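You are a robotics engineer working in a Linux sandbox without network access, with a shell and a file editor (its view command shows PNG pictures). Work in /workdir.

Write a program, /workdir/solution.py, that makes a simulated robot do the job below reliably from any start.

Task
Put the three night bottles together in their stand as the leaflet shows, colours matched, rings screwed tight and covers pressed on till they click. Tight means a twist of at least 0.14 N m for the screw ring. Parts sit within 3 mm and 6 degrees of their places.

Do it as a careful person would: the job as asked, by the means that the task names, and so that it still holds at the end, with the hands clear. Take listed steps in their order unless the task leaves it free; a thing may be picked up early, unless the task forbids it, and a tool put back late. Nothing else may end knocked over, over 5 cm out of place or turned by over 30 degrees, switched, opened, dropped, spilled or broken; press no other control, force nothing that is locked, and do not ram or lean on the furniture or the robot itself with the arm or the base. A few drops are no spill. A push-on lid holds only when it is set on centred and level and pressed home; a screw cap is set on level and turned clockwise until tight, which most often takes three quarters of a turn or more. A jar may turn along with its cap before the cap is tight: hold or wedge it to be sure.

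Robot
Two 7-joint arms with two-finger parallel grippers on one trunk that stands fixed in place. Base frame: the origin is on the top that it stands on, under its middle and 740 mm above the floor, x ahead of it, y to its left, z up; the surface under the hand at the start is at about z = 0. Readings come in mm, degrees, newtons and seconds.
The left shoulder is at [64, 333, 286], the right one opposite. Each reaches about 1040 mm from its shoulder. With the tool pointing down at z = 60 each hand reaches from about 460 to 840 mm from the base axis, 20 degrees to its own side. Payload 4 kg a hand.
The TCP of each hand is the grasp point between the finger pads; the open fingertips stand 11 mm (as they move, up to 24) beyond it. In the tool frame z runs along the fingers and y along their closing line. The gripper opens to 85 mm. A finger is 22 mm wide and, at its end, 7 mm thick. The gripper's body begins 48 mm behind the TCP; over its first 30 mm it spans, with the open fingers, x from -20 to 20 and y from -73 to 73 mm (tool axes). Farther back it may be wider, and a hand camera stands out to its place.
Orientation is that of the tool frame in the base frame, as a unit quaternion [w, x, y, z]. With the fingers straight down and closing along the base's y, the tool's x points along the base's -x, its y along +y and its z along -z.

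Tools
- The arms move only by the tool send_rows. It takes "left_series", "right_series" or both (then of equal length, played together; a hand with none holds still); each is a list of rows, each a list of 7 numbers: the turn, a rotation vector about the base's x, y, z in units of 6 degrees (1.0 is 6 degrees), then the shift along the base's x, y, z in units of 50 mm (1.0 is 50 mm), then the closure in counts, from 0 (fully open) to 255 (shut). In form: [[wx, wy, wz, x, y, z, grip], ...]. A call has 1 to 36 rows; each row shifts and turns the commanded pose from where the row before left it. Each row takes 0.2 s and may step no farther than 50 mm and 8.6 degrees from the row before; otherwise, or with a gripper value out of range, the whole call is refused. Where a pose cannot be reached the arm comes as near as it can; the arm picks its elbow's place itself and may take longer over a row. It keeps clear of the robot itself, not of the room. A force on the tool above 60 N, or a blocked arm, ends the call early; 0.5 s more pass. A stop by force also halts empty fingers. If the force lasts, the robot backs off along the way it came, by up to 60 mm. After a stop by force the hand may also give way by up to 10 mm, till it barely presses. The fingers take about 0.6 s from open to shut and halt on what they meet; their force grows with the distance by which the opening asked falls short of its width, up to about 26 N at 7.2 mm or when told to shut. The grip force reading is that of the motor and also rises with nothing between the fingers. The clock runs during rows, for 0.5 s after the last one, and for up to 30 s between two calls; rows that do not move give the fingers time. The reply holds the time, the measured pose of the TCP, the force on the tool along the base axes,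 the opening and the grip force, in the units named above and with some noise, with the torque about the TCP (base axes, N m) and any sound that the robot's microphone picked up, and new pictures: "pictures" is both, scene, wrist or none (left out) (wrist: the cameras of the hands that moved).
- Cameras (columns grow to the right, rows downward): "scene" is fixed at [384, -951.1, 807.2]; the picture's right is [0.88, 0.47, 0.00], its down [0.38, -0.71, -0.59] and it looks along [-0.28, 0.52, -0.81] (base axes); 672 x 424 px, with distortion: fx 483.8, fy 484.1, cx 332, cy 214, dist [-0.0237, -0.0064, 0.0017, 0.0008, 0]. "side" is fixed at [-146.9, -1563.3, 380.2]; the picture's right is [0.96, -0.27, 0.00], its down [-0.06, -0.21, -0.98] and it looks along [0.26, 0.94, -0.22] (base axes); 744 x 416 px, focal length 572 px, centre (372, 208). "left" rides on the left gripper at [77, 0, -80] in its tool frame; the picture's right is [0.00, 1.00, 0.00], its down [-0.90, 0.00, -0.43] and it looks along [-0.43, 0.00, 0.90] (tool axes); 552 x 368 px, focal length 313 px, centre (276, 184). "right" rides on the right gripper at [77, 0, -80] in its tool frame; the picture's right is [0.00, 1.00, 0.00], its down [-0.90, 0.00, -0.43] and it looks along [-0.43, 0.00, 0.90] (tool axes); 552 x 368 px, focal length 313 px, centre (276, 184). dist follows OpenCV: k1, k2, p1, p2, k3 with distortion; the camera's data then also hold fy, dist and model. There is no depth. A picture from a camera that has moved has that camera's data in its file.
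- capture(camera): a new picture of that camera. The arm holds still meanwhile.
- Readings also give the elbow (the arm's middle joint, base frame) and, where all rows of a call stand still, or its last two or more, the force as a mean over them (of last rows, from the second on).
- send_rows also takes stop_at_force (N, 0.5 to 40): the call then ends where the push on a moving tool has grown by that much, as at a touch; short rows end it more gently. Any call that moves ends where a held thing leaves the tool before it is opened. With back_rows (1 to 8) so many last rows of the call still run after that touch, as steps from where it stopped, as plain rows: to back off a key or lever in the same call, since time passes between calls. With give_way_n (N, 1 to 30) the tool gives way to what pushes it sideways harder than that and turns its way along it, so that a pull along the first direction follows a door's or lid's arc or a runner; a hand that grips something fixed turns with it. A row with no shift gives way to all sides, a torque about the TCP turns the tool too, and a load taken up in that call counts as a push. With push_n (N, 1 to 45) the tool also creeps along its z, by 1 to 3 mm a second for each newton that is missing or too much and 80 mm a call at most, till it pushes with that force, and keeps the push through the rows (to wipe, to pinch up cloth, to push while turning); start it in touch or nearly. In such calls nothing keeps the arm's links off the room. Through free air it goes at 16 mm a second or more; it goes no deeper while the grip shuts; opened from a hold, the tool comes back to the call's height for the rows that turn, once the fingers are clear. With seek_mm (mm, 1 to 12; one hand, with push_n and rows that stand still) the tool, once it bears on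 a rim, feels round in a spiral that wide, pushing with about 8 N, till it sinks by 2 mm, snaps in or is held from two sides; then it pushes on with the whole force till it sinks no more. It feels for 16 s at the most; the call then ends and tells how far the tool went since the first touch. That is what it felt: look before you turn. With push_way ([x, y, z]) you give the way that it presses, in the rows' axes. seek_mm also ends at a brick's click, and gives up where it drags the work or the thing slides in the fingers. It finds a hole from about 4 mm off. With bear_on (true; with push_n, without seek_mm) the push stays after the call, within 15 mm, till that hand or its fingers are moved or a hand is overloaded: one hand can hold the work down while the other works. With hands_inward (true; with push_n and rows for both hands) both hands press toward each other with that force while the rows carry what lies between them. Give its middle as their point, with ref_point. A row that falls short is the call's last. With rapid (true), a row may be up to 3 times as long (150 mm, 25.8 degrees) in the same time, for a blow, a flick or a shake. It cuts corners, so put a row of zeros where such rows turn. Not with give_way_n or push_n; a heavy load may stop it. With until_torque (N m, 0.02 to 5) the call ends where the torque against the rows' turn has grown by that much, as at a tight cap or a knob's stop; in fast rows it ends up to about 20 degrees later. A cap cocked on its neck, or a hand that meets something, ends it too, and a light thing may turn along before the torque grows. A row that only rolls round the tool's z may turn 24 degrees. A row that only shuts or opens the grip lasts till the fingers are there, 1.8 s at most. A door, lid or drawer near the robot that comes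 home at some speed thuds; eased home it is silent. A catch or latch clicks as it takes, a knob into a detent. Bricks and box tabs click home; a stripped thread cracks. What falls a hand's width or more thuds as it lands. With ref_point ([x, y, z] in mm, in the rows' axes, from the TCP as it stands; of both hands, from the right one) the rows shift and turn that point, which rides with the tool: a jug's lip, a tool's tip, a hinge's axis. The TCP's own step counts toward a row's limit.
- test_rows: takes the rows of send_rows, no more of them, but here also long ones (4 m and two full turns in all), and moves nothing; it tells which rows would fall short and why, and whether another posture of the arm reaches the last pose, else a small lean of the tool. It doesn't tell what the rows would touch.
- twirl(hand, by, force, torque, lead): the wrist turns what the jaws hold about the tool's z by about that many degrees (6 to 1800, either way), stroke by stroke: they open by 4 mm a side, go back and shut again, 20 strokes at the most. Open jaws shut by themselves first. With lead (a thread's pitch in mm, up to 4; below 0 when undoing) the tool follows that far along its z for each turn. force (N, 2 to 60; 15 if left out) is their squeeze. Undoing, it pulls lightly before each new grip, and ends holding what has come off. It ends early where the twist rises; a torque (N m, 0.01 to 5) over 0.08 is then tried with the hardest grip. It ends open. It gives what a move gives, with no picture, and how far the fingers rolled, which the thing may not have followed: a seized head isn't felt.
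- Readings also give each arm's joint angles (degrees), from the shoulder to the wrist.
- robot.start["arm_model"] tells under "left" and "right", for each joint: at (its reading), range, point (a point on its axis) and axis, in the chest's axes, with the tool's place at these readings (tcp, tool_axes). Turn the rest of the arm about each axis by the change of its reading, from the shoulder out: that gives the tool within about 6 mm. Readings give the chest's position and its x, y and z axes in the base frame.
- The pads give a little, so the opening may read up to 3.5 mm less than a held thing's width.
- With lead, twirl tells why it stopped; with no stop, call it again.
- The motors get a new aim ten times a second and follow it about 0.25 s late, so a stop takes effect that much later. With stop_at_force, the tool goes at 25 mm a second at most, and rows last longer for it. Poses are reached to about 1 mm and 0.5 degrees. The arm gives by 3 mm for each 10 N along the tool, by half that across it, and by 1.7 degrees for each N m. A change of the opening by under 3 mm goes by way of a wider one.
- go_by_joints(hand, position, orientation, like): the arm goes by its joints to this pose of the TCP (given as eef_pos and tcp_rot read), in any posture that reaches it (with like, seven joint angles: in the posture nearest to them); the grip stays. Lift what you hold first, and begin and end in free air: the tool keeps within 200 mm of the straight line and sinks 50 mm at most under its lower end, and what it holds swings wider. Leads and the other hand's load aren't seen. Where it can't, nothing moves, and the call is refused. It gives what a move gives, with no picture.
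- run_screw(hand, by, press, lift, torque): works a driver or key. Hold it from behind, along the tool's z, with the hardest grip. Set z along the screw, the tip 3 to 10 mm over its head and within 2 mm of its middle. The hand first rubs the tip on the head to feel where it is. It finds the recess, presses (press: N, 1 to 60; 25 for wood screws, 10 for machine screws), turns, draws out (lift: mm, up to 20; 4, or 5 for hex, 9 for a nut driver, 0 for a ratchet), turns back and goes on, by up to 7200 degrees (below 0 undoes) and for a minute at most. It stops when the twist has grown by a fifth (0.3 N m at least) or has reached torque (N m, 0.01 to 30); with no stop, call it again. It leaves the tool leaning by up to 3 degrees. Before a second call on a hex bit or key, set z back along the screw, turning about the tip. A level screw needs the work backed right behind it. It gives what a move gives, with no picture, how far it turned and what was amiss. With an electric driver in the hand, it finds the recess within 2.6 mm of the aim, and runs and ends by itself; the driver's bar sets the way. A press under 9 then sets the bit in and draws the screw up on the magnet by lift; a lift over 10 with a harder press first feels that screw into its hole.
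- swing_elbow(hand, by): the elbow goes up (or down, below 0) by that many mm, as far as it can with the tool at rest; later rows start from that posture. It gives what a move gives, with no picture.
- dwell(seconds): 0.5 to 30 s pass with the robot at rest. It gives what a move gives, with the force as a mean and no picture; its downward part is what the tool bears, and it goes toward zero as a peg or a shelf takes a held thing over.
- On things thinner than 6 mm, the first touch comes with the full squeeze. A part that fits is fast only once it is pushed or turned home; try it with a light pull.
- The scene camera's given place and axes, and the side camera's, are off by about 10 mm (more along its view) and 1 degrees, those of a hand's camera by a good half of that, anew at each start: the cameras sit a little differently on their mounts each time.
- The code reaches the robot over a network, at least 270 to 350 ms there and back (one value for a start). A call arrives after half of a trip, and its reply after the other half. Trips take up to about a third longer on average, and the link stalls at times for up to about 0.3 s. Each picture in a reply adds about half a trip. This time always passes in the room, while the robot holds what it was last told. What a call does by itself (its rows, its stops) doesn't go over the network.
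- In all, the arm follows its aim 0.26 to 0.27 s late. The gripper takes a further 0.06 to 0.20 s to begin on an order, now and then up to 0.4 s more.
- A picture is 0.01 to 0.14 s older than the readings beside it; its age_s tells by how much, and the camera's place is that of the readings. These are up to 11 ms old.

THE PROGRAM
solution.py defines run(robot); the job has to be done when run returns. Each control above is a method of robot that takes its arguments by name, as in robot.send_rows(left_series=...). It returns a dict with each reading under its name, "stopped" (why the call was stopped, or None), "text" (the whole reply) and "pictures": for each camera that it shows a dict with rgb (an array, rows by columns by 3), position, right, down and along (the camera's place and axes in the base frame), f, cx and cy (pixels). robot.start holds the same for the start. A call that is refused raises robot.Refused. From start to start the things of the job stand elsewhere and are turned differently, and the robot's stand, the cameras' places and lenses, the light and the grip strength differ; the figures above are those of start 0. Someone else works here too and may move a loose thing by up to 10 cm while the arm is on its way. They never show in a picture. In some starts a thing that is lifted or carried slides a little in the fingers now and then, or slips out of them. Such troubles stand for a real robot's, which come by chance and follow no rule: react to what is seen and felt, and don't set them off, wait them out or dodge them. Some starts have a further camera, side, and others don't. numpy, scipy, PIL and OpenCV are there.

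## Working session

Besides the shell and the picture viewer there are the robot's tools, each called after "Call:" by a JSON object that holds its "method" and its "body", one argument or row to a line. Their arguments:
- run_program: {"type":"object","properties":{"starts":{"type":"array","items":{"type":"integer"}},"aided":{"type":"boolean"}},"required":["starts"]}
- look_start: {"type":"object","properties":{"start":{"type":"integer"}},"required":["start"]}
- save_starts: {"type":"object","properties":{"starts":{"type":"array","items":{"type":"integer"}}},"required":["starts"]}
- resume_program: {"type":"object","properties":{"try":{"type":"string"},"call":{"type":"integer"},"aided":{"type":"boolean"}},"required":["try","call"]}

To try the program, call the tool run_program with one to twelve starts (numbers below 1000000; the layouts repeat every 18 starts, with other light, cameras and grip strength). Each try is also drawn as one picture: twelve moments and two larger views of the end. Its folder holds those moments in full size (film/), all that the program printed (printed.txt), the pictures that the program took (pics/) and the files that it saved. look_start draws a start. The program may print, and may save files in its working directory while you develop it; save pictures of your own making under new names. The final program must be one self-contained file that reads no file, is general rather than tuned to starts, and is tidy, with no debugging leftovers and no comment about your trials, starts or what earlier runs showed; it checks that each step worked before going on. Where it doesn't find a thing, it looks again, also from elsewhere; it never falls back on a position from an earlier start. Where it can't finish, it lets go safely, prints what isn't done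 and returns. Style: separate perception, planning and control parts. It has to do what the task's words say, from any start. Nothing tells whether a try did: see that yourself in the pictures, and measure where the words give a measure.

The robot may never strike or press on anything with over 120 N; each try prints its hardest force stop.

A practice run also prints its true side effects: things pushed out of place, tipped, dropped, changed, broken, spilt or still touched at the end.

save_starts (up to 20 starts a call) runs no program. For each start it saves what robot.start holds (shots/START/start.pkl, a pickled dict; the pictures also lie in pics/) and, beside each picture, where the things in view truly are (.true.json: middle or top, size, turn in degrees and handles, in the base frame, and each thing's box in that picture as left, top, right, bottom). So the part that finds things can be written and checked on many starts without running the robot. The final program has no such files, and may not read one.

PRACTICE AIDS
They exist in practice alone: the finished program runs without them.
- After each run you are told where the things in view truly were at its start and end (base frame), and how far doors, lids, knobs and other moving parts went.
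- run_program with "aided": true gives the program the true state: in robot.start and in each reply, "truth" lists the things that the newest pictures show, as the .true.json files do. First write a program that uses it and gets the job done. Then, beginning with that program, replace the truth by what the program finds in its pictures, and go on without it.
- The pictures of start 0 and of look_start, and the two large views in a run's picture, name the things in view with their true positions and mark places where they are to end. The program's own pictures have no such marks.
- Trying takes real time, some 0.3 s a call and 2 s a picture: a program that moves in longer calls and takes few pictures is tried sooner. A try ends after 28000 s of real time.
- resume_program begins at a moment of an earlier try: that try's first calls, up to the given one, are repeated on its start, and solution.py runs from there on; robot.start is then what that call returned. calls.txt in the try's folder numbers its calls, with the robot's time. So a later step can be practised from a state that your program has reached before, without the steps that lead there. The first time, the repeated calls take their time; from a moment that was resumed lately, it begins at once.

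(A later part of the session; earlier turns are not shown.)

```bash
cd /workdir && cat src/f_job.py
```

```text
# ======================================================================================
# The job
# ======================================================================================

SURVEY_X, SURVEY_Z = 300.0, 330.0
CLOSE_HOVER = {BOTTLE: 38.0, VENT: 88.0, TEAT: 24.0, RING: 24.0, COVER: 26.0}  # height of the last look
GUIDE = {VENT: BOTTLE, TEAT: VENT, RING: BOTTLE, COVER: RING}  # the part that shows where each one goes
SCREW_TORQUE = 0.35  # N m; 0.14 is the least that counts as tight
SETTLES = {BOTTLE: 2.2, VENT: 2.2, TEAT: 8.0, RING: 4.5, COVER: 4.0}  # how far short of its place a part may stop
ATTEMPTS = 7


def survey_pose(y, lean=8.0, azimuth=0.0, x=SURVEY_X):
    return Pose(np.array([x, y, SURVEY_Z]), tool_axes(azimuth, lean))


class Job:
    def __init__(self, robot):
        self.arms = [Arm(robot, side) for side in ("left", "right")]  # the one that works comes first
        self.bench = None
        self.held = None  # the part in the fingers, in the tool frame
        self.seated = None  # the pose of the TCP at which the held part is in its place
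        self.clicked = False
        self.unsure = False  # whether things may have moved since the last survey
        self.undone = {}

    @property
    def arm(self):
        return self.arms[0]

    def planner(self, but=()):
        kinematics = [arm.kinematics for arm in self.arms]
        return Planner(kinematics[0], surroundings(self.bench, kinematics, self.arms[1].q, but))

    def run(self):
        try:
            self.set_up()
            for shape, colour in product(STEPS, self.bench.stand.colours):
                if colour not in self.undone:
                    self.add(shape, colour)
            self.inspect()
        except Trouble as trouble:
            print(f"Not done: {trouble}.")
        self.withdraw()
        for colour, reason in self.undone.items():
            print(f"Not done: the {colour} bottle, as {reason}.")

    # ---- getting about ----

    def travel(self, goal, opening=None):
        """Go up, over everything and down to a pose, and there set the opening."""
        arm, loaded = self.arm, self.held is not None
        way = self.planner().route(arm.aim, goal, arm.width, self.held.skin if loaded else None)
        if way is None:
            raise Trouble("there is no free way for the arm")
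        arm.reach(*way, arm.opening if opening is None else opening, step=28.0 if loaded else 48.0)
        if not loaded and np.abs(arm.q - arm.kinematics.joints(goal)[0]).max() > 50 and goal.p[2] > 250:
            arm.swing(goal)

    def look_from(self, poses):
        """Views from those of the poses that are free."""
        views = []
        for pose in poses:
            if self.planner().room(pose, self.arm.width) > 10:
                self.travel(pose)
                views.append(self.arm.look())
        return views

    def withdraw(self):
        """Put down what is held and take the hand up, clear of everything."""
        for step in (self.empty_hand, lambda: self.travel(survey_pose(self.arm.kinematics.shoulder[1]))):
            try:
                step()
            except Trouble as trouble:
                print(f"While withdrawing: {trouble}.")

    # ---- finding things ----

    def set_up(self):
        for arm in self.arms:
            x, y, z = arm.pose.p
            arm.move(Pose(np.array([min(x, SURVEY_X + 30), y, max(z, SURVEY_Z - 20)]), arm.pose.R), OPEN)
        for arm in self.arms:
            arm.swing(survey_pose(arm.kinematics.shoulder[1]))
        middle = self.spot_stand().middle
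        self.arms.sort(key=lambda arm: gap(arm.kinematics.shoulder, middle))
        aside = 1.7 * self.arms[1].kinematics.shoulder[1]
        self.arms[1].swing(survey_pose(aside, azimuth=self.arms[1].kinematics.outward([SURVEY_X, aside])))
        for distance in (270, 230, 310):
            views = self.look_from([survey_pose(middle[1])])
            stand = find_stand(views)
            if stand is not None:
                views += self.look_from(self.planner().viewpoints(stand.middle, distance, 3))
                if len(views) > 2 and calibrate(stand, views):
                    self.bench = Bench(stand)
                    return self.survey(disturbed=False)
        raise Trouble("the stand can't be seen well enough to work by")

    def spot_stand(self):
        """Where the stand is, roughly, by the camera of either hand."""
        for offset, lean in ((0, 8), (-180, 8), (180, 8), (0, -12)):
            for _ in self.arms:
                self.arms.reverse()
                y = self.arm.kinematics.shoulder[1]
                stand = find_stand(self.look_from([survey_pose(y + np.sign(y) * offset, lean)]))
                if stand is not None:
                    return stand
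        raise Trouble("the stand is nowhere to be seen")

    def survey(self, disturbed=True):
        """Look over the whole work place and find every part that isn't in its place yet."""
        bench, y, self.unsure = self.bench, self.bench.stand.middle[1], False
        plan = [(-300, -12), (-300, 8), (0, 8), (0, -12), (300, -12), (300, 8)]
        if self.arm.pose.p[1] > y:
            plan.reverse()
        views = self.look_from([survey_pose(y + offset, lean) for offset, lean in plan])
        if disturbed:
            bench.find_stand(views)
        else:
            bench.leaflet = leaflet_edge(views, bench.stand.middle[0] + 60)
        bench.take_stock(views, disturbed)
        self.hunt(views)
        if self.missing():
            more = self.look_from([survey_pose(y + offset, lean, azimuth, x) for offset, lean, azimuth, x in (
                (-420, 15, -80, 130), (-450, 8, -40, 260), (-150, 20, -45, 260), (-150, -25, 0, 330),
                (150, -25, 0, 330), (150, 20, 45, 260), (450, 8, 40, 260), (380, 15, 70, 180))])
            bench.take_stock(views + more, disturbed)
            self.hunt(views + more)

    def missing(self):
        """The parts that are not accounted for, less those of bottles that have been given up."""
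        return [(shape, colour) for shape, colour in self.bench.unaccounted() if colour not in self.undone]

    def hunt(self, views):
        """Find parts that are not upright: roughly in these views, then from close by."""
        bench = self.bench
        for shape, colour in self.missing():
            tried = []
            for guess in fallen_parts(shape, colour, views, bench.known(), bench.within_reach):
                if len(tried) == 3 or any(gap(guess.middle, place) < 50 for place in tried):
                    continue
                tried.append(guess.middle)
                close = self.look_from(self.planner().viewpoints(guess.middle, 260, 3))
                guesses_close = fallen_parts(shape, colour, close, bench.known(),
                                             lambda points: np.linalg.norm(points - guess.middle, axis=1) < 110)
                sure, part = pin_down(guesses_close[:6], close, bench.known())
                if sure > 0.5:
                    bench.loose.append(part)
                    break

    def examine(self, part, views):
        """Measure a loose part afresh in views from above it; tells if it is still about where it was."""
        bench, heights = self.bench, self.bench.heights(part)
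        if part.tilt < 3:
            loose, tight = Freedom((9, 9, 0), heights=heights), Freedom((2, 2, 1.5), heights=heights)
        else:
            loose, tight = (Freedom((k, k, k), (k, k, 0), part.pose.R, heights) for k in (5, 2))
        found = part.at(track(part, views[-1:], loose)[0])
        seen = [view for view in views if support(found, [view], heights) > 0.25]
        if views[-1] not in seen:
            return False
        refine([found], seen, [tight])
        sure = credit(found, seen, bench.known(but=part), heights)
        if heights == ALL_HEIGHTS:
            other_sure, other = pin_down([found], seen, bench.known(but=part))
            if other_sure > sure + 0.06:
                sure, found = other_sure, other
        if sure > 0.45:
            part.pose = found.pose
        return sure > 0.45

    def measure_held(self):
        """Look at how the held part sits in the fingers now; gives the view and the part in the base frame."""
        view = self.arm.look()
        part = self.held.at(view.tool.outer(self.held.pose))
        heights = (PLACED_LEVEL[VENT] + VENT_DISC, np.inf) if part.shape is VENT and self.bench.on_stand(part.middle) \
            else ALL_HEIGHTS
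        part.pose, sure = follow(part, [view], Freedom((1, 1.5, 1), (0.5, 1, 0.5), view.tool.R, heights),
                                 Freedom((9, 1.5, 9), (1, 14, 1), view.tool.R, heights))
        if sure < 0.3:
            raise Trouble(f"the {part} doesn't show in the fingers as it should")
        self.held, view.held = part.at(view.tool.inner(part.pose)), part
        return view, part

    def measure_goal(self, view, shape, colour):
        """Where the foot of a part is to go, by this view; None if the view doesn't confirm the place."""
        bench = self.bench
        if shape is BOTTLE:
            pose, sure = track(bench.stand, [view], Freedom((4, 4, 0), (0, 0, 1.5)))
            if sure < 0.35:
                return None
            bench.move_stand(pose)
            return bench.foot_for(shape, colour)
        guide = bench.stacks[colour][STEPS.index(GUIDE[shape])]
        pose, sure = track(guide, [view], Freedom((4, 4, 0), heights=bench.heights(guide)))
        if sure < 0.3:
            return None
        for part in bench.stacks[colour]:
            part.pose = standing(at_height(pose.p, part.pose.p[2]))
        return bench.foot_for(shape, colour)

    # ---- handling parts ----

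    def add(self, shape, colour):
        """Put the next part on one bottle, starting over after any trouble."""
        reason = None
        for _ in range(ATTEMPTS):
            try:
                if self.unsure or self.held is not None:
                    self.empty_hand()
                    self.survey()
                if self.fit(shape, colour):
                    return self.fasten(colour)
                reason = "it can't be gripped the right way round"
            except Trouble as trouble:
                reason, self.unsure = str(trouble), True
                print(f"Trouble with the {shape.name} for the {colour} well: {reason}.")
        self.undone[colour] = f"its {shape.name} could not be fitted: {reason}"

    def fit(self, shape, colour):
        """Take the next part and put it in its place; tells if it is there, as it may have to be turned over first."""
        bench, self.clicked = self.bench, False
        part, grasp = self.choose(shape, colour)
        grasp = self.look_closely(part, grasp, bench.foot_for(shape, colour))
        if part.sits_on(bench.foot_for(shape, colour)):
            bench.loose.remove(part)
        else:
            self.pick(part, grasp)
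            if not grasp.direct:
                return False
            part = self.place(colour, grasp.seat)
        part.pose = standing(at_height(part.pose.p, PLACED_LEVEL[shape]))
        bench.stacks[colour].append(part)
        return True

    def choose(self, shape, colour):
        """The loose part to take next and the way to take it; one that is out of order comes first."""
        parts = [part for part in self.bench.loose if (part.shape, part.colour) == (shape, OWN_COLOUR.get(shape, colour))]
        parts.sort(key=lambda part: (part.tilt < 3 and not self.bench.on_stand(part.middle),
                                     gap(part.middle, self.arm.kinematics.shoulder)))
        for part in parts:
            grasp = self.plan_grasp(part, self.bench.foot_for(shape, colour))
            if grasp is not None:
                return part, grasp
        raise Trouble("the fingers can't get at it" if parts else "it is nowhere to be seen")

    def near(self, point):
        """The parts in their places that stand under a point."""
        return [part for part in self.bench.placed if gap(part.middle, point) < 15 and part.shape is not BOTTLE]

    def plan_grasp(self, part, foot):
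        return self.planner([part, *self.near(part.middle), *self.near(foot)]).grasp(part, foot)

    def look_closely(self, part, grasp, foot):
        """Bring the open fingers near a part and measure it; gives the grasp, fitted to where the part is."""
        arm = self.arm
        for _ in range(3):
            planned = copy(part)
            self.travel(grasp.back(55).raised(90), grasp.seat.opening)
            views = [arm.look()]
            arm.move(grasp.back(55))
            if not self.examine(part, views + [arm.look()]):
                raise Trouble("it is no longer where it was")
            if np.linalg.norm(part.middle - planned.middle) < 4 and angle_between(part.axis, planned.axis) < 8:
                return replace(grasp, pose=carried_to(grasp.pose, planned, part.pose.p, part.axis))
            grasp = self.plan_grasp(part, foot)
            if grasp is None:
                raise Trouble("the fingers can't get at it")
        raise Trouble("it doesn't keep still")

    def pick(self, part, grasp):
        """Grip a part and lift it a little."""
        arm = self.arm
        if arm.home_in(grasp.back(48), grasp.back(10), grasp.pose, force=5.0) \
                and np.linalg.norm(arm.pose.p - grasp.pose.p) > 3:
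            arm.move(grasp.back(55))
            raise Trouble("the fingers met something on the way down")
        arm.move(SHUT)
        if abs(arm.width - grasp.seat.width) > 4:
            reason = f"the fingers closed to {arm.width:.0f} mm"
            arm.let_go(grasp.seat.opening, grasp.back(55))
            raise Trouble(reason)
        self.held = part.at(arm.pose.inner(part.pose))
        self.held.pose.p[1] -= self.held.pose.to_base([0, 0, grasp.seat.centre(part.shape)])[1]
        self.bench.loose.remove(part)
        arm.move(arm.aim.raised(15), step=8.0)

    def empty_hand(self):
        """Set what is in the fingers down on a bare spot, upright if that can be done."""
        arm = self.arm
        if self.held is not None and arm.width > 4:
            spots = sorted(self.bench.bare_spots, key=lambda spot: gap(spot, arm.pose.p)
                           - 3 * min(self.planner().obstacles.distances(at_height(spot, 30)[None])[0], 130))
            spots = [spots[i] for i in peaks(-np.arange(len(spots), dtype=float) + 1000, np.array(spots), 70, 0, 5)]
            pose = self.planner().resting(self.held, arm.width + 12, spots)
            if pose is None:
                raise Trouble(f"there is no room to set the {self.held} down")
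            self.travel(pose.raised(30))
            arm.touch(pose.raised(-6), force=3.0)
            self.held = None
            arm.let_go(min(arm.width + 25, OPEN), Pose(arm.pose.p - 30 * pose.R[:, 2] + 30 * UP, pose.R))
        self.held = None
        arm.move(max(arm.width, 40.0))

    def place(self, colour, seat):
        """Put the held part in its place and let go; gives the part as it is seen to sit there."""
        arm, shape = self.arm, self.held.shape
        for _ in range(4):
            foot = self.hover(shape, colour, seat)
            if foot is not None and self.lower(foot):
                break
        else:
            raise Trouble("it doesn't go down into its place")
        if shape is RING:
            arm.press(8.0, 0.8)
        self.clicked = shape is COVER and ("snap" in arm.heard or self.press_home(14.0))
        part, self.held = self.held.at(standing(foot)), None
        arm.let_go(seat.opening, arm.aim.lifted_to(arm.pose.p[2] + 55))
        return self.confirm(part)

    def hover(self, shape, colour, seat):
        """Bring the held part close over its place, correcting by sight; gives that place, or None if it has moved."""
        arm, bench = self.arm, self.bench
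        foot, part = bench.foot_for(shape, colour), self.held.at(arm.aim.outer(self.held.pose))
        pose, merit = self.planner(self.near(foot)).placing(arm.aim, part, foot, seat.opening)
        if merit == -np.inf:
            raise Trouble("there is no room for the hand at its place")
        clear = max([foot[2] + shape.height] + [other.skin[:, 2].max() for other in bench.placed]) + 6 - foot[2]
        self.travel(pose.raised(clear))
        for height in (clear, CLOSE_HOVER[shape], CLOSE_HOVER[shape]):
            view, part = self.measure_held()
            foot = self.measure_goal(view, shape, colour)
            if foot is None:
                self.find_stand_again()
                return None
            self.seated = carried_to(view.tool, part, foot)
            if height < clear and gap(part.pose.p, foot) < 3 and part.tilt < 3:
                break
            if arm.touch(self.seated.raised(height), self.seated.raised(CLOSE_HOVER[shape])):
                return None
        return foot

    def find_stand_again(self):
        y = self.bench.stand.middle[1]
        if not self.bench.find_stand(self.look_from([survey_pose(y + offset) for offset in (-150, 150)])):
            raise Trouble("the stand doesn't show where it was")

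    def lower(self, foot):
        """Lower the held part till it touches; tells if it has come all the way down."""
        arm, shape, seated = self.arm, self.held.shape, self.seated
        arm.home_in(seated.raised(CLOSE_HOVER[shape] - 4), seated.raised(13), seated.raised(-2.5))
        if arm.pose.p[2] - seated.p[2] < 2.2:
            return True
        part = self.measure_held()[1]
        if part.pose.p[2] - foot[2] < SETTLES[shape] and gap(part.pose.p, foot) < 2.5 and part.tilt < 4:
            return True
        arm.move(arm.aim.raised(CLOSE_HOVER[shape]), step=10.0)
        return False

    def confirm(self, part):
        """A part that has just been let go, as it is seen; trouble unless it sits level and centred at its height."""
        heights = self.bench.heights(part)
        pose, sure = follow(part, [self.arm.look()], Freedom((2, 2, 0.5), heights=heights),
                            Freedom((7, 7, 7), (12, 12, 0), heights=heights))
        if sure < 0.3:
            raise Trouble("it doesn't show in its place")
        if not part.at(pose).sits_on(part.pose.p):
            raise Trouble("it doesn't sit right in its place")
        return part.at(pose)

    # ---- fastening ----

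    def fasten(self, colour):
        part = self.bench.stacks[colour][-1]
        try:
            if part.shape is RING:
                self.screw(part)
            if part.shape is COVER and not self.clicked:
                self.click(part)
        except Trouble as trouble:
            self.undone[colour] = f"its {part.shape.name} is not fast: {trouble}"
            self.arm.let_go(60.0, self.arm.pose.raised(55))

    def screw(self, ring):
        """Turn a ring stroke by stroke till it is tight. The push wedges the bottle in its well."""
        arm, seat, turned = self.arm, SCREWING_SEAT, 0.0
        run = self.planner([ring, *self.near(ring.middle)]).stroke(ring)
        if len(run) < 6:
            raise Trouble("there is no room to turn it")
        azimuths = np.linspace(run[0], run[-1], int((run[0] - run[-1]) / 7.5) + 2)
        self.travel(grip_on(ring, seat, SLANT, run[0]).raised(55), seat.opening)
        while turned < 900:
            way = [grip_on(ring, seat, SLANT, azimuth) for azimuth in azimuths]
            arm.reach(way[0], step=12.0)
            arm.move(SHUT)
            if abs(arm.width - seat.width) > 8:
                raise Trouble(f"the fingers closed to {arm.width:.0f} mm on it")
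            tight = arm.move(*way[1:], push_n=30.0, push_way=DOWN, until_torque=SCREW_TORQUE)
            turned += max(wrap(run[0] - arm.pose.azimuth), 15.0)
            level = max(PLACED_LEVEL[RING] - THREAD_PITCH * turned / 360, TIGHT_RING_LEVEL)
            ring.pose = standing(at_height(ring.pose.p, level))
            back = [grip_on(ring, seat, SLANT, azimuth).raised(2) for azimuth in azimuths[::-1]
                    if wrap(azimuth - arm.pose.azimuth) > -2]
            if tight:
                arm.let_go(seat.opening, back[0].raised(55))
                if self.sunk_to(ring, TIGHT_RING_LEVEL):
                    return
                arm.move(*[pose.raised(55) for pose in back])
            else:
                arm.let_go(seat.opening, *back)
        raise Trouble("it doesn't come tight")

    def sunk_to(self, part, level):
        """Tells if a part in its place is seen to have come down to this level."""
        pose, sure = track(part, [self.arm.look()], Freedom((2, 2, 3)))
        if sure > 0.3:
            part.pose = standing(at_height(pose.p, part.pose.p[2]))
        return sure > 0.3 and pose.p[2] < level + 1.6

    def press_home(self, force):
        """Press down on a cover; tells if it clicked."""
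        for newtons in (force, force + 8):
            self.arm.press(newtons, 1.2)
            if "snap" in self.arm.heard:
                return True
        return False

    def click(self, cover):
        """Press on the middle of a cover's top with the shut fingers till it clicks."""
        arm, azimuth = self.arm, self.arm.aim.azimuth
        pose = grip_on(cover, Seat(COVER.height, 0.0), 12.0, azimuth)
        pose = Pose(pose.p - 6 * heading(azimuth), pose.R)
        arm.move(pose.raised(30), SHUT)
        arm.touch(pose.raised(-4))
        clicked = "snap" in arm.heard or self.press_home(22.0)
        arm.let_go(60.0, grip_on(cover, SEATS[COVER][0], SLANT, azimuth).raised(60))
        if not clicked and not self.sunk_to(cover, PLACED_LEVEL[COVER] - 0.5):
            raise Trouble("it doesn't click")

    def inspect(self):
        """A last look at every finished bottle."""
        bench = self.bench
        views = self.look_from(self.planner().viewpoints(at_height(bench.stand.middle, 110), 280, 2))
        for colour, stack in bench.stacks.items():
            if colour not in self.undone and track(stack[-1], views, Freedom((3, 3, 2)))[1] < 0.3:
                self.undone[colour] = "its cover doesn't show in its place at the end"


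def run(robot):
    Job(robot).run()
```

```bash
cd /workdir && cat src/e_control.py src/c_ubench.py
```

```text
# ======================================================================================
# Control
# ======================================================================================

OPEN, SHUT = 85.3, 0.0
GIVE = 0.33  # mm that the arm yields for each N
DOWN = [0.0, 0.0, -1.0]


class Arm:
    """Moves one arm, and keeps its latest readings and the pose that it aims at."""

    def __init__(self, robot, side):
        self.robot, self.side = robot, side
        self.kinematics = Kinematics(robot.start, side)
        self.read(robot.start)
        self.opening, self.aim, self.eye = OPEN, self.pose, None

    def read(self, reply):
        w, x, y, z = reply[self.side + "_tcp_rot"]
        self.pose = Pose(np.array(reply[self.side + "_eef_pos"], float), Rotation.from_quat([x, y, z, w]).as_matrix())
        self.q = np.array(reply[self.side + "_joint angles"], float)
        self.force = np.array(reply[self.side + "_wrist_force"], float)
        self.width, self.stopped = reply[self.side + "_width"], reply["stopped"]
        self.heard = "".join(line for line in reply["text"].splitlines() if line.startswith("heard"))

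    def call(self, control, **arguments):
        try:
            self.read(getattr(self.robot, control)(**arguments))
        except self.robot.Refused as refusal:
            self.aim = self.pose
            raise Trouble(f"the robot refused a move ({refusal})") from None
        if self.stopped:
            self.aim = self.pose

    def move(self, *way, step=30.0, turn_step=8.0, **options):
        """Go in straight lines through poses, where a number sets the opening.

        Tells whether a stop that the options ask for came; any other stop is trouble.
        """
        rows = []
        for item in way:
            pose, self.opening = (item, self.opening) if isinstance(item, Pose) else (self.aim, item)
            closure = 255.0 if self.opening == SHUT else float(np.clip((OPEN - self.opening) / OPEN * 253, 0, 255))
            spin, shift = turn_between(self.aim.R, pose.R), pose.p - self.aim.p
            n = int(max(1, np.ceil(np.linalg.norm(shift) / step), np.ceil(np.linalg.norm(spin) / turn_step)))
            rows += [[float(v) for v in (*(spin / n / 6), *(shift / n / 50), closure)]] * n
            self.aim = pose
        for first in range(0, len(rows), 36):
            self.call("send_rows", **{self.side + "_series": rows[first:first + 36]}, **options)
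            if self.stopped and "asked" not in self.stopped:
                raise Trouble(self.stopped.split(";")[0])
            if self.stopped:
                return True
        if "push_n" in options:
            self.aim = self.aim.lifted_to(self.pose.p[2] - GIVE * self.force[2])
        return False

    def reach(self, *way, **options):
        """Move through free air, and take out what the aim has drifted."""
        self.move(*way, **options)
        goal = self.aim
        if np.linalg.norm(goal.p - self.pose.p) > 3 or np.linalg.norm(turn_between(self.pose.R, goal.R)) > 1.5:
            self.aim = self.pose
            self.move(goal)

    def touch(self, *way, force=4.0):
        """Move gently till something is met; tells if it was."""
        return self.move(*way, step=4.0, stop_at_force=force)

    def home_in(self, *way, force=4.0):
        """Like `touch`, with the last stretch counted from where the hand is measured to be before it."""
        if self.touch(*way[:-1], force=force):
            return True
        self.aim = self.pose
        return self.touch(way[-1], force=force)

    def press(self, force, seconds):
        self.move(*[self.aim] * round(seconds / 0.2), push_n=force, push_way=DOWN)

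    def let_go(self, opening, *way):
        """Ease off any push, open the fingers and move on."""
        self.reach(self.aim.lifted_to(max(self.aim.p[2], self.pose.p[2])), opening, *way, step=20.0)

    def swing(self, pose):
        """Go through free air by the joints, into the posture that the plans assume."""
        x, y, z, w = Rotation.from_matrix(pose.R).as_quat()
        self.call("go_by_joints", hand=self.side, position=[float(v) for v in pose.p],
                  orientation=[float(v) for v in (w, x, y, z)], like=[float(v) for v in self.kinematics.joints(pose)[0]])
        if self.stopped:
            raise Trouble(self.stopped.split(";")[0])
        self.aim = pose

    def look(self):
        picture = self.robot.capture(camera=self.side)["pictures"][self.side]
        if self.eye is None:
            self.eye = Eye(picture, self.pose)
        return View(picture, self.eye, self.width)


# ======================================================================================
# Perception: what is on the counter
# ======================================================================================

ENOUGH_CREDIT = {BOTTLE: 0.5, VENT: 0.52, TEAT: 0.68, RING: 0.58, COVER: 0.56}


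class Bench:
    """The stand with what has been put in it, the loose parts, and what else stands about."""
    FAR_WALL = 485.0

    def __init__(self, stand):
        self.stand, self.stacks, self.loose = stand, {colour: [] for colour in stand.colours}, []
        self.rack, self.leaflet, self.bare_spots = None, None, np.zeros((0, 3))

    @property
    def placed(self):
        return [part for stack in self.stacks.values() for part in stack]

    def known(self, but=None):
        return [part for part in self.stand.pieces() + self.placed + self.loose if part is not but]

    def unaccounted(self):
        """The shape and colour of each part that is neither in its place nor known to lie loose."""
        wanted = [(shape, OWN_COLOUR.get(shape, colour)) for shape in STEPS for colour in self.stand.colours]
        for part in self.placed + self.loose:
            wanted.remove((part.shape, part.colour))
        return wanted

    def foot_for(self, shape, colour):
        stack = self.stacks[colour]
        return at_height(stack[0].pose.p if stack else self.stand.well(colour), PLACED_LEVEL[shape])

    def on_stand(self, point):
        return bool(np.all(np.abs(self.stand.pose.to_local(point)[:2]) < np.array(STAND_SIZE[:2]) / 2))

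    def heights(self, part):
        """The heights between which a part shows."""
        if part.shape is VENT and part.tilt < 20:
            return part.pose.p[2] + VENT_DISC - 0.5, np.inf
        if part.shape is BOTTLE and self.on_stand(part.pose.p):
            covered = part in self.placed and len(self.stacks[part.colour]) > 1
            return STAND_SIZE[2] + 1, 98.0 if covered else np.inf
        return ALL_HEIGHTS

    def within_reach(self, points):
        """Which points lie over the counter and not on or behind the leaflet."""
        free = (points[:, 0] > -60) & (points[:, 0] < self.FAR_WALL + 40)
        if self.leaflet is not None:
            a, b = self.leaflet
            along, behind = (points - a) @ unit(b - a), (points - a) @ np.cross(unit(b - a), UP)
            free &= (behind < 0) | (along < -10) | (along > gap(a, b) + 10)
        return free

    def move_stand(self, pose):
        for part in self.placed:
            part.pose = pose.outer(self.stand.pose.inner(part.pose))
        self.stand.pose = pose

    def find_stand(self, views):
        """Make sure where the stand is now; tells if the views show it."""
        stand = find_stand(views)
        if stand is None or stand.colours not in (self.stand.colours, self.stand.colours[::-1]):
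            return False
        if stand.colours != self.stand.colours:
            stand = Stand(self.stand.colours, stand.pose.turned([0, 0, 180], stand.middle))
        refine([stand], views, [Freedom((5, 5, 0), (0, 0, 2))])
        if max(gap(stand.well(colour), self.stand.well(colour)) for colour in stand.colours) > 2.5:
            self.move_stand(stand.pose)
        return True

    def take_stock(self, views, disturbed):
        """Find all upright loose parts anew; after a mishap also those that stand on the stand."""
        self.loose, candidates = [], []
        for shape, colour in dict.fromkeys(self.unaccounted()):
            for level in (SUPPLY_LEVEL[shape], PLACED_LEVEL[shape])[:1 + disturbed]:
                on_top = level == PLACED_LEVEL[shape]
                heights = self.heights(Part(shape, colour, standing([*self.stand.middle[:2], level]))) \
                    if on_top or shape is VENT else ALL_HEIGHTS
                candidates += [(sure, part) for sure, part in upright_parts(shape, colour, views, level, self.known(), heights)
                               if self.on_stand(part.middle) == on_top]
        for sure, part in sorted(candidates, key=lambda pair: -pair[0]):
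            apart = all(gap(part.middle, other.middle) > 28 for other in self.loose if other.colour == part.colour)
            if sure > ENOUGH_CREDIT[part.shape] and apart and self.within_reach(part.middle[None])[0] \
                    and (part.shape, part.colour) in self.unaccounted():
                self.loose.append(part)
        self.note_rack()
        self.note_bare_spots(views)

    def note_rack(self):
        """The rack, by the vents that hang in it."""
        feet = sorted((part.pose.p for part in self.loose if part.shape is VENT and not self.on_stand(part.middle)),
                      key=lambda foot: foot[1])
        if len(feet) == 3:
            top = feet[0][2] + VENT_DISC - 8
            self.rack = (at_height((feet[0] + feet[2]) / 2, top / 2), turn([0, 0, azimuth_of(feet[2] - feet[0])]),
                         (gap(feet[0], feet[2]) + 80, 56, top))

    def note_bare_spots(self, views):
        """Places with nothing but counter for some way round."""
        spots = np.array([(x, self.stand.middle[1] + y, 0.0) for x in range(120, 420, 25) for y in range(-475, 476, 25)])
        circles = spots[:, None] + [r * heading(azimuth) for r in (15, 35, 55) for azimuth in range(0, 360, 20)]
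        bare = np.zeros(circles.shape[:2], bool)
        for view in views:
            x, y = np.moveaxis(np.clip(np.rint(view.project(circles)).astype(int), 0, view.size - 1), 2, 0)
            bare |= view.shows(circles) & (view.mask("wood")[y, x] > 0)
        self.bare_spots = spots[bare.mean(axis=1) > 0.98]
```

```bash
cd /workdir && cat src/d_plan.py
```

```text
# ======================================================================================
# Planning
# ======================================================================================

class Kinematics:
    """One arm, with its elbow kept in the upright plane through shoulder and wrist."""

    def __init__(self, start, side):
        model = start["arm_model"][side]
        chest = Pose(np.array(start["chest position"], float), np.array(start["chest axes"], float).T)
        points, axes = chest.to_base(model["point"]), np.array(model["axis"]) @ chest.R.T
        Q, t, straight = np.eye(3), np.zeros(3), []
        for point, axis, reading in zip(points, axes, model["at"]):
            point, axis = Q @ point + t, unit(Q @ axis)
            straight.append((point, axis))
            back = turn(-reading * axis)
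            Q, t = back @ Q, back @ (t - point) + point
        heights = [point[2] for point, _ in straight]
        self.limits = np.array(model["range"], float)
        self.signs = np.array([np.sign(axis.sum()) for _, axis in straight])
        self.shoulder = at_height(straight[0][0], heights[1])
        self.upper, self.fore = heights[3] - heights[1], heights[5] - heights[3]
        self.hand = (Q @ chest.to_base(model["tcp"]) + t)[2] - heights[5]
        self.rest = Q @ chest.R @ np.array(model["tool_axes"], float).T

    def joints(self, pose):
        """Joint angles for a pose of the TCP, and how far they are from their limits."""
        reach = pose.p - self.hand * pose.R[:, 2] - self.shoulder
        length = np.linalg.norm(reach)
        cosine = (length ** 2 - self.upper ** 2 - self.fore ** 2) / (2 * self.upper * self.fore)
        elbow = np.arccos(np.clip(cosine, -1.0, 1.0))
        shoulder = np.arccos(reach[2] / length) - np.arctan2(self.fore * np.sin(elbow),
                                                             self.upper + self.fore * np.cos(elbow))
        swing, shoulder, elbow = azimuth_of(reach), np.degrees(shoulder), np.degrees(elbow)
        W = (turn([0, 0, swing]) @ turn([0, shoulder + elbow, 0])).T @ pose.R @ self.rest.T
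        roll, bend, spin = azimuth_of(W[:, 2]), angle_between(W[:, 2], UP), azimuth_of([-W[2, 0], W[2, 1]])
        if abs(roll) > 110:
            roll, bend, spin = wrap(roll + 180), -bend, wrap(spin + 180)
        q = self.signs * [swing, shoulder, 0.0, elbow, roll, bend, spin]
        margin = np.minimum(q - self.limits[:, 0], self.limits[:, 1] - q)
        return q, float(min(margin.min(), elbow - 20, abs(bend) - 8))

    def skeleton(self, q):
        """Shoulder, elbow, wrist and the pose of the TCP at joint angles q."""
        a = self.signs * q
        Q = turn([0, 0, a[0]]) @ turn([0, a[1], 0])
        elbow = self.shoulder + self.upper * Q[:, 2]
        Q = Q @ turn([0, 0, a[2]]) @ turn([0, a[3], 0])
        wrist = elbow + self.fore * Q[:, 2]
        Q = Q @ turn([0, 0, a[4]]) @ turn([0, a[5], 0]) @ turn([0, 0, a[6]])
        return self.shoulder, elbow, wrist, Pose(wrist + self.hand * Q[:, 2], Q @ self.rest)

    def outward(self, point):
        return azimuth_of(np.asarray(point)[:2] - self.shoulder[:2])


def finger_reach(width):
    """How far the fingertips stand beyond the TCP at an opening."""
    return float(np.interp(width, [0, 18, 35, 52, 68, 85], [24, 23.5, 22, 19.3, 15.4, 11]))


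def hand_spheres(width):
    """The hand as spheres (x, y, z, radius) in the tool frame."""
    tip, half = finger_reach(width), width / 2
    finger = [(x, half + 3.5, tip - back, 4.5) for x in (-7, 7) for back in (4, 13, 22, 32)]
    finger += [(0, half + 9, tip - 28, 9), (0, half + 13, tip - 43, 15),
               (0, 0.55 * half + 33, tip - 60, 16), (0, 46 + half / 4, -68, 17),
               (0, 22, -72, 28), (55, 24, -147, 25)]
    middle = [(0, 0, -108, 43), (0, 0, -150, 48), (0, 0, -200, 48), (0, 0, -250, 48), (0, 0, -305, 52),
              (81, 0, -93, 19), (56, 0, -100, 15), (-45, 0, -92, 20), (-45, 0, -108, 20)]
    return np.array(finger + [(x, -y, z, r) for x, y, z, r in finger] + middle, float)


def arm_spheres(kinematics, q, width):
    """The moving part of an arm, from above its shoulder to its fingers, as spheres."""
    shoulder, elbow, wrist, pose = kinematics.skeleton(q)
    hand = hand_spheres(width)
    hand[:, :3] = pose.to_base(hand[:, :3])
    links = np.vstack([np.linspace(elbow, wrist, 7), np.linspace(0.6 * shoulder + 0.4 * elbow, elbow, 6)])
    return np.vstack([hand, np.column_stack([links, np.full(len(links), 54.0)])])


class Obstacles:
    """Cylinders, boxes and spheres that the arm has to keep away from."""

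    def __init__(self, spheres):
        self.cylinders, self.boxes, self.spheres = np.zeros((0, 8)), [], spheres
        self.highest = TRAY_LEVEL + BOTTLE.height  # of the parts

    def add_cylinder(self, foot, axis, radius, length):
        self.cylinders = np.vstack([self.cylinders, [*foot, *axis, radius, length]])

    def add_part(self, part):
        self.highest = max(self.highest, part.skin[:, 2].max())
        for (r, z), (dr, dz) in zip(part.shape.section, part.shape.sides):
            if dz > 0.5:
                self.add_cylinder(part.pose.p + z * part.axis, part.axis, max(r, r + dr), dz)

    def add_box(self, middle, axes, size):
        self.boxes.append((Pose(np.asarray(middle, float), axes), np.array(size) / 2))

    def distances(self, points):
        """How far each point is from the nearest obstacle; below zero inside one."""
        offsets = points[:, None] - self.cylinders[:, :3]
        along = np.sum(offsets * self.cylinders[:, 3:6], axis=2)
        side = np.sqrt(np.maximum(np.sum(offsets ** 2, axis=2) - along ** 2, 0)) - self.cylinders[:, 6]
        outsides = [np.stack([side, np.maximum(-along, along - self.cylinders[:, 7])], axis=2),
                    np.stack([np.abs(pose.to_local(points)) - half for pose, half in self.boxes], axis=1)]
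        found = [np.linalg.norm(np.maximum(d, 0), axis=2) + np.minimum(d.max(axis=2), 0) for d in outsides]
        found.append(np.linalg.norm(points[:, None] - self.spheres[:, :3], axis=2) - self.spheres[:, 3])
        return np.hstack(found).min(axis=1)


@dataclass
class Seat:
    """A band of a part that the pads can hold: it begins `low` from the end that points away from the hand.
    That end is the foot, or with `reverse` the top."""
    low: float
    width: float
    reverse: bool = False

    @property
    def opening(self):
        return self.width + 12

    def centre(self, shape):
        """The height on the part at which the pads bear."""
        return shape.height - self.low - 6 if self.reverse else self.low + 6


SEATS = {BOTTLE: (Seat(84.5, 37.5), Seat(70, 52, True)),
         VENT: (Seat(77.8, 20), Seat(38, 7.5, True)),
         TEAT: (Seat(3.2, 28.8), Seat(28, 36.5, True)),
         RING: (Seat(1.5, 48.8), Seat(3, 48.8, True)),
         COVER: (Seat(9, 48.5), Seat(22, 48.5, True))}
SCREWING_SEAT = Seat(12.5, 42.8)
SLANT = 25.0  # at this lean the hand's camera sees both what is held and where it goes
TIPS_BACK = {BOTTLE: 10, VENT: -1, TEAT: 32, RING: 45, COVER: 22}  # a part let go within this tilt ends upright
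LYING_TILT = {BOTTLE: 90, VENT: 79, TEAT: 110, RING: 90, COVER: 93}
AMPLE, TIGHT = 12.0, 1.5  # clearances


def grip_on(part, seat, slant, roll):
    """The TCP's pose for a seat, with the tool at `slant` to the part's axis and its camera toward `roll`."""
    R, side = tool_axes(roll, slant), np.copysign(1.0, slant)
    inset = side * np.interp(abs(slant), [0, 25, 45, 90], [11, 2, 0, -6])
    p = seat.low * UP + inset * heading(roll) - R @ [11 * side, 0, finger_reach(seat.width)]
    frame = standing(2 * part.middle - part.pose.p, -part.axis) if seat.reverse else standing(part.pose.p, part.axis)
    return Pose(frame.to_base(p), frame.R @ R)


def carried_to(tool, part, foot, axis=UP):
    """The TCP's pose that brings a held part onto `foot` and along `axis` with the least turn."""
    pose = tool.turned(angle_between(part.axis, axis) * unit(np.cross(part.axis, axis)), part.pose.p)
    return Pose(pose.p + foot - part.pose.p, pose.R)


@dataclass
class Grasp:
    """A way to take a part; `direct` tells whether it can go to its place without being set down."""
    seat: Seat
    pose: Pose
    retreat: np.ndarray
    direct: bool

    def back(self, distance):
        return Pose(self.pose.p + distance * self.retreat, self.pose.R)


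class Planner:
    """Finds poses and ways for one arm among obstacles."""

    def __init__(self, kinematics, obstacles):
        self.kinematics, self.obstacles = kinematics, obstacles

    def room(self, pose, width, floor=0.0, load=None):
        """The clearance of the arm and of its load (points in the tool frame); far below zero if it can't be there."""
        q, margin = self.kinematics.joints(pose)
        tips = pose.to_base([(x, y * (width / 2 + 7), finger_reach(width)) for x in (-11, 11) for y in (-1, 1)])
        if margin < 2 or tips[:, 2].min() < floor:
            return -99.0
        spheres = arm_spheres(self.kinematics, q, width)
        if load is not None:
            spheres = np.vstack([spheres, np.column_stack([pose.to_base(load), np.zeros(len(load))])])
        bulky = spheres[spheres[:, 3] > 10]
        return float(min((self.obstacles.distances(spheres[:, :3]) - spheres[:, 3]).min(),
                         (bulky[:, 2] - bulky[:, 3]).min() - 8))

    def merit(self, poses, width, floor=0.0):
        """The clearance along some poses, up to what is ample, less a little for facing sideways."""
        room = AMPLE
        for pose in poses:
            room = min(room, self.room(pose, width, floor))
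            if room < TIGHT:
                return -np.inf
        return room - 0.025 * abs(wrap(poses[0].azimuth - self.kinematics.outward(poses[0].p)))

    def placing(self, tool, part, foot, width):
        """The best pose for putting a held part upright on `foot`, and its merit."""
        poses = [carried_to(tool, part, foot).turned([0, 0, spin], foot) for spin in range(0, 360, 6)]
        return max(((pose, self.merit([pose, pose.raised(115)], width)) for pose in poses), key=lambda pair: pair[1])

    def grasp(self, part, foot):
        """The best way to take a part that is to go on `foot`, or None."""
        options = []
        for seat, slant in product(SEATS[part.shape], (25, 15, 35, 45, 55, 66, 78, 90)):
            for signed in (slant, -slant):
                if not seat.reverse and (15 <= signed <= 35 or (slant <= 66 and part.shape in (BOTTLE, VENT))):
                    options.append((0.08 * abs(slant - SLANT) + 2 * (signed < 0), True, seat, signed))
                options.append((5 + 0.05 * (180 - slant if seat.reverse else slant), False, seat, signed))
        floor = min(part.skin[:, 2].min(), TRAY_LEVEL) + 0.5
        best, most = None, -np.inf
        for cost, direct, seat, slant in sorted(options, key=lambda option: option[0]):
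            if most >= AMPLE - cost:
                break
            if direct and self.placing(grip_on(part, seat, slant, 0), part, foot, seat.opening)[1] < 0:
                continue
            for roll in range(0, 360, 6):
                pose = grip_on(part, seat, slant, roll)
                lean = angle_between(-pose.R[:, 2], UP)
                if lean < 56 and abs(pose.R[2, 1]) < 0.45:
                    grasp = Grasp(seat, pose, UP if part.tilt < 3 else -pose.R[:, 2], direct)
                    way = [pose, grasp.back(25), grasp.back(55), pose.raised(45), grasp.back(55).raised(90)]
                    merit = self.merit(way, seat.opening, floor) - cost - 0.04 * max(lean - SLANT, 0) - 5 * abs(pose.R[2, 1])
                    if merit > most:
                        best, most = grasp, merit
        return best

    def resting(self, held, width, spots):
        """The best pose for setting a part (given in the tool frame) down on one of the spots, or None:
        so that it stands if that can be done, else so that it lies."""
        options = []
        for lean in range(-62, 52, 4):
            tilt = angle_between(tool_axes(0, lean) @ held.axis, UP)
            stands = tilt < TIPS_BACK[held.shape]
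            options.append((0.15 * tilt if stands else 12 + 0.3 * abs(tilt - LYING_TILT[held.shape]), lean))
        best, most = None, -np.inf
        for cost, lean in sorted(options):
            if most >= AMPLE - cost:
                break
            for spot, azimuth in product(spots, range(0, 360, 30)):
                R = tool_axes(azimuth, lean)
                pose = Pose(at_height(spot - R @ held.middle, spot[2] - (held.skin @ R[2]).min()), R)
                merit = self.merit([pose, pose.raised(130)], width, spot[2] - 1) - cost
                if merit > most:
                    best, most = pose, merit
        return best

    def stroke(self, ring):
        """The widest run of azimuths, clockwise, through which the hand can turn a ring."""
        middle, runs = self.kinematics.outward(ring.pose.p), [[]]
        for azimuth in middle + np.arange(54, -55, -4):
            if self.room(grip_on(ring, SCREWING_SEAT, SLANT, azimuth), SCREWING_SEAT.opening) > 4:
                runs[-1].append(azimuth)
            else:
                runs.append([])
        return max(runs, key=len)

    def viewpoints(self, point, distance, count):
        """Poses from which the camera sees a point from directions that lie far apart."""
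        options = []
        for offset, lean in product((0, 30, -30, 60, -60, 90, -90), (22, 10, -8)):
            R = tool_axes(self.kinematics.outward(point) + offset, lean)
            sight = R @ unit([-0.32, 0, 0.95])
            pose = Pose(point - distance * sight - R @ [77, 0, -80], R)
            if self.room(pose, 85, floor=120) > 20:
                options.append((sight, pose))
        chosen = options[:1]
        while len(chosen) < min(count, len(options)):
            chosen.append(max(options, key=lambda option: min(angle_between(option[0], sight) for sight, _ in chosen)))
        return sorted((pose for _, pose in chosen), key=lambda pose: self.kinematics.joints(pose)[0][6])

    def short_of_wall(self, pose):
        """A pose, drawn back as far as it takes to keep the hand and the wrist off the far wall."""
        hand = hand_spheres(85)
        excess = (pose.to_base(hand[:, :3])[:, 0] + hand[:, 3]).max() - (Bench.FAR_WALL - 25)
        return Pose(pose.p - [max(excess, 0), 0, 0], pose.R)

    def crossing(self, a, b):
        """Poses between two others, along which the joints turn evenly."""
        ends = [self.kinematics.joints(pose)[0] for pose in (a, b)]
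        count = int(max(np.abs(ends[1] - ends[0]).max() / 12, gap(a.p, b.p) / 50)) + 2
        way = [self.kinematics.skeleton(q)[3] for q in np.linspace(*ends, count)]
        return [self.short_of_wall(pose.lifted_to(z)) for pose, z in zip(way, np.linspace(a.p[2], b.p[2], count))][1:-1]

    def route(self, start, goal, width, load=None):
        """Poses that lead up from `start`, across above all parts, and down to `goal`; or None."""
        carried = load if load is not None else [[0, 0, finger_reach(width)]]
        best, most = None, np.clip(self.room(start, width), -30, 0) - 3
        for z in range(140, 400, 20):
            a, b = (pose.lifted_to(max(z, pose.p[2])) for pose in (start, goal))
            way = [a, *self.crossing(a, b), b]
            room = min(pose.to_base(carried)[:, 2].min() for pose in way) - self.obstacles.highest
            if room > 0:
                room = min(room, *(self.room(pose, width, load=load) for pose in way[1:]))
                if room > most + 1:
                    best, most = [*way, goal], room
            if most > 14:
                break
        return best


def surroundings(bench, arms, idle_q, but=()):
    """What the first of two arms has to keep away from, leaving out some parts."""
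    obstacles = Obstacles(arm_spheres(arms[1], idle_q, 85))
    for arm in arms:
        obstacles.add_cylinder(at_height(arm.shoulder, 0), UP, 52, 345)
    obstacles.add_cylinder((25, 0, 0), UP, 50, 85)
    obstacles.add_cylinder((-80, 0, 0), UP, 35, 1000)
    obstacles.add_box((-20, 0, 52), np.eye(3), (180, 60, 105))
    obstacles.add_box((Bench.FAR_WALL + 500, 0, 0), np.eye(3), (1000, 5000, 5000))
    if bench is None:
        return obstacles
    obstacles.add_box(at_height(bench.stand.middle, STAND_SIZE[2] / 2), bench.stand.pose.R, STAND_SIZE)
    if bench.rack is not None:
        obstacles.add_box(*bench.rack)
    if bench.leaflet is not None:
        a, b = bench.leaflet
        axes = turn([0, 0, azimuth_of(b - a)]) @ turn([28, 0, 0])
        obstacles.add_box((a + b) / 2 + axes @ [0, -45, 110], axes, (gap(a, b) + 30, 100, 290))
    for part in bench.placed + bench.loose:
        if part not in but:
            obstacles.add_part(part)
    return obstacles
```

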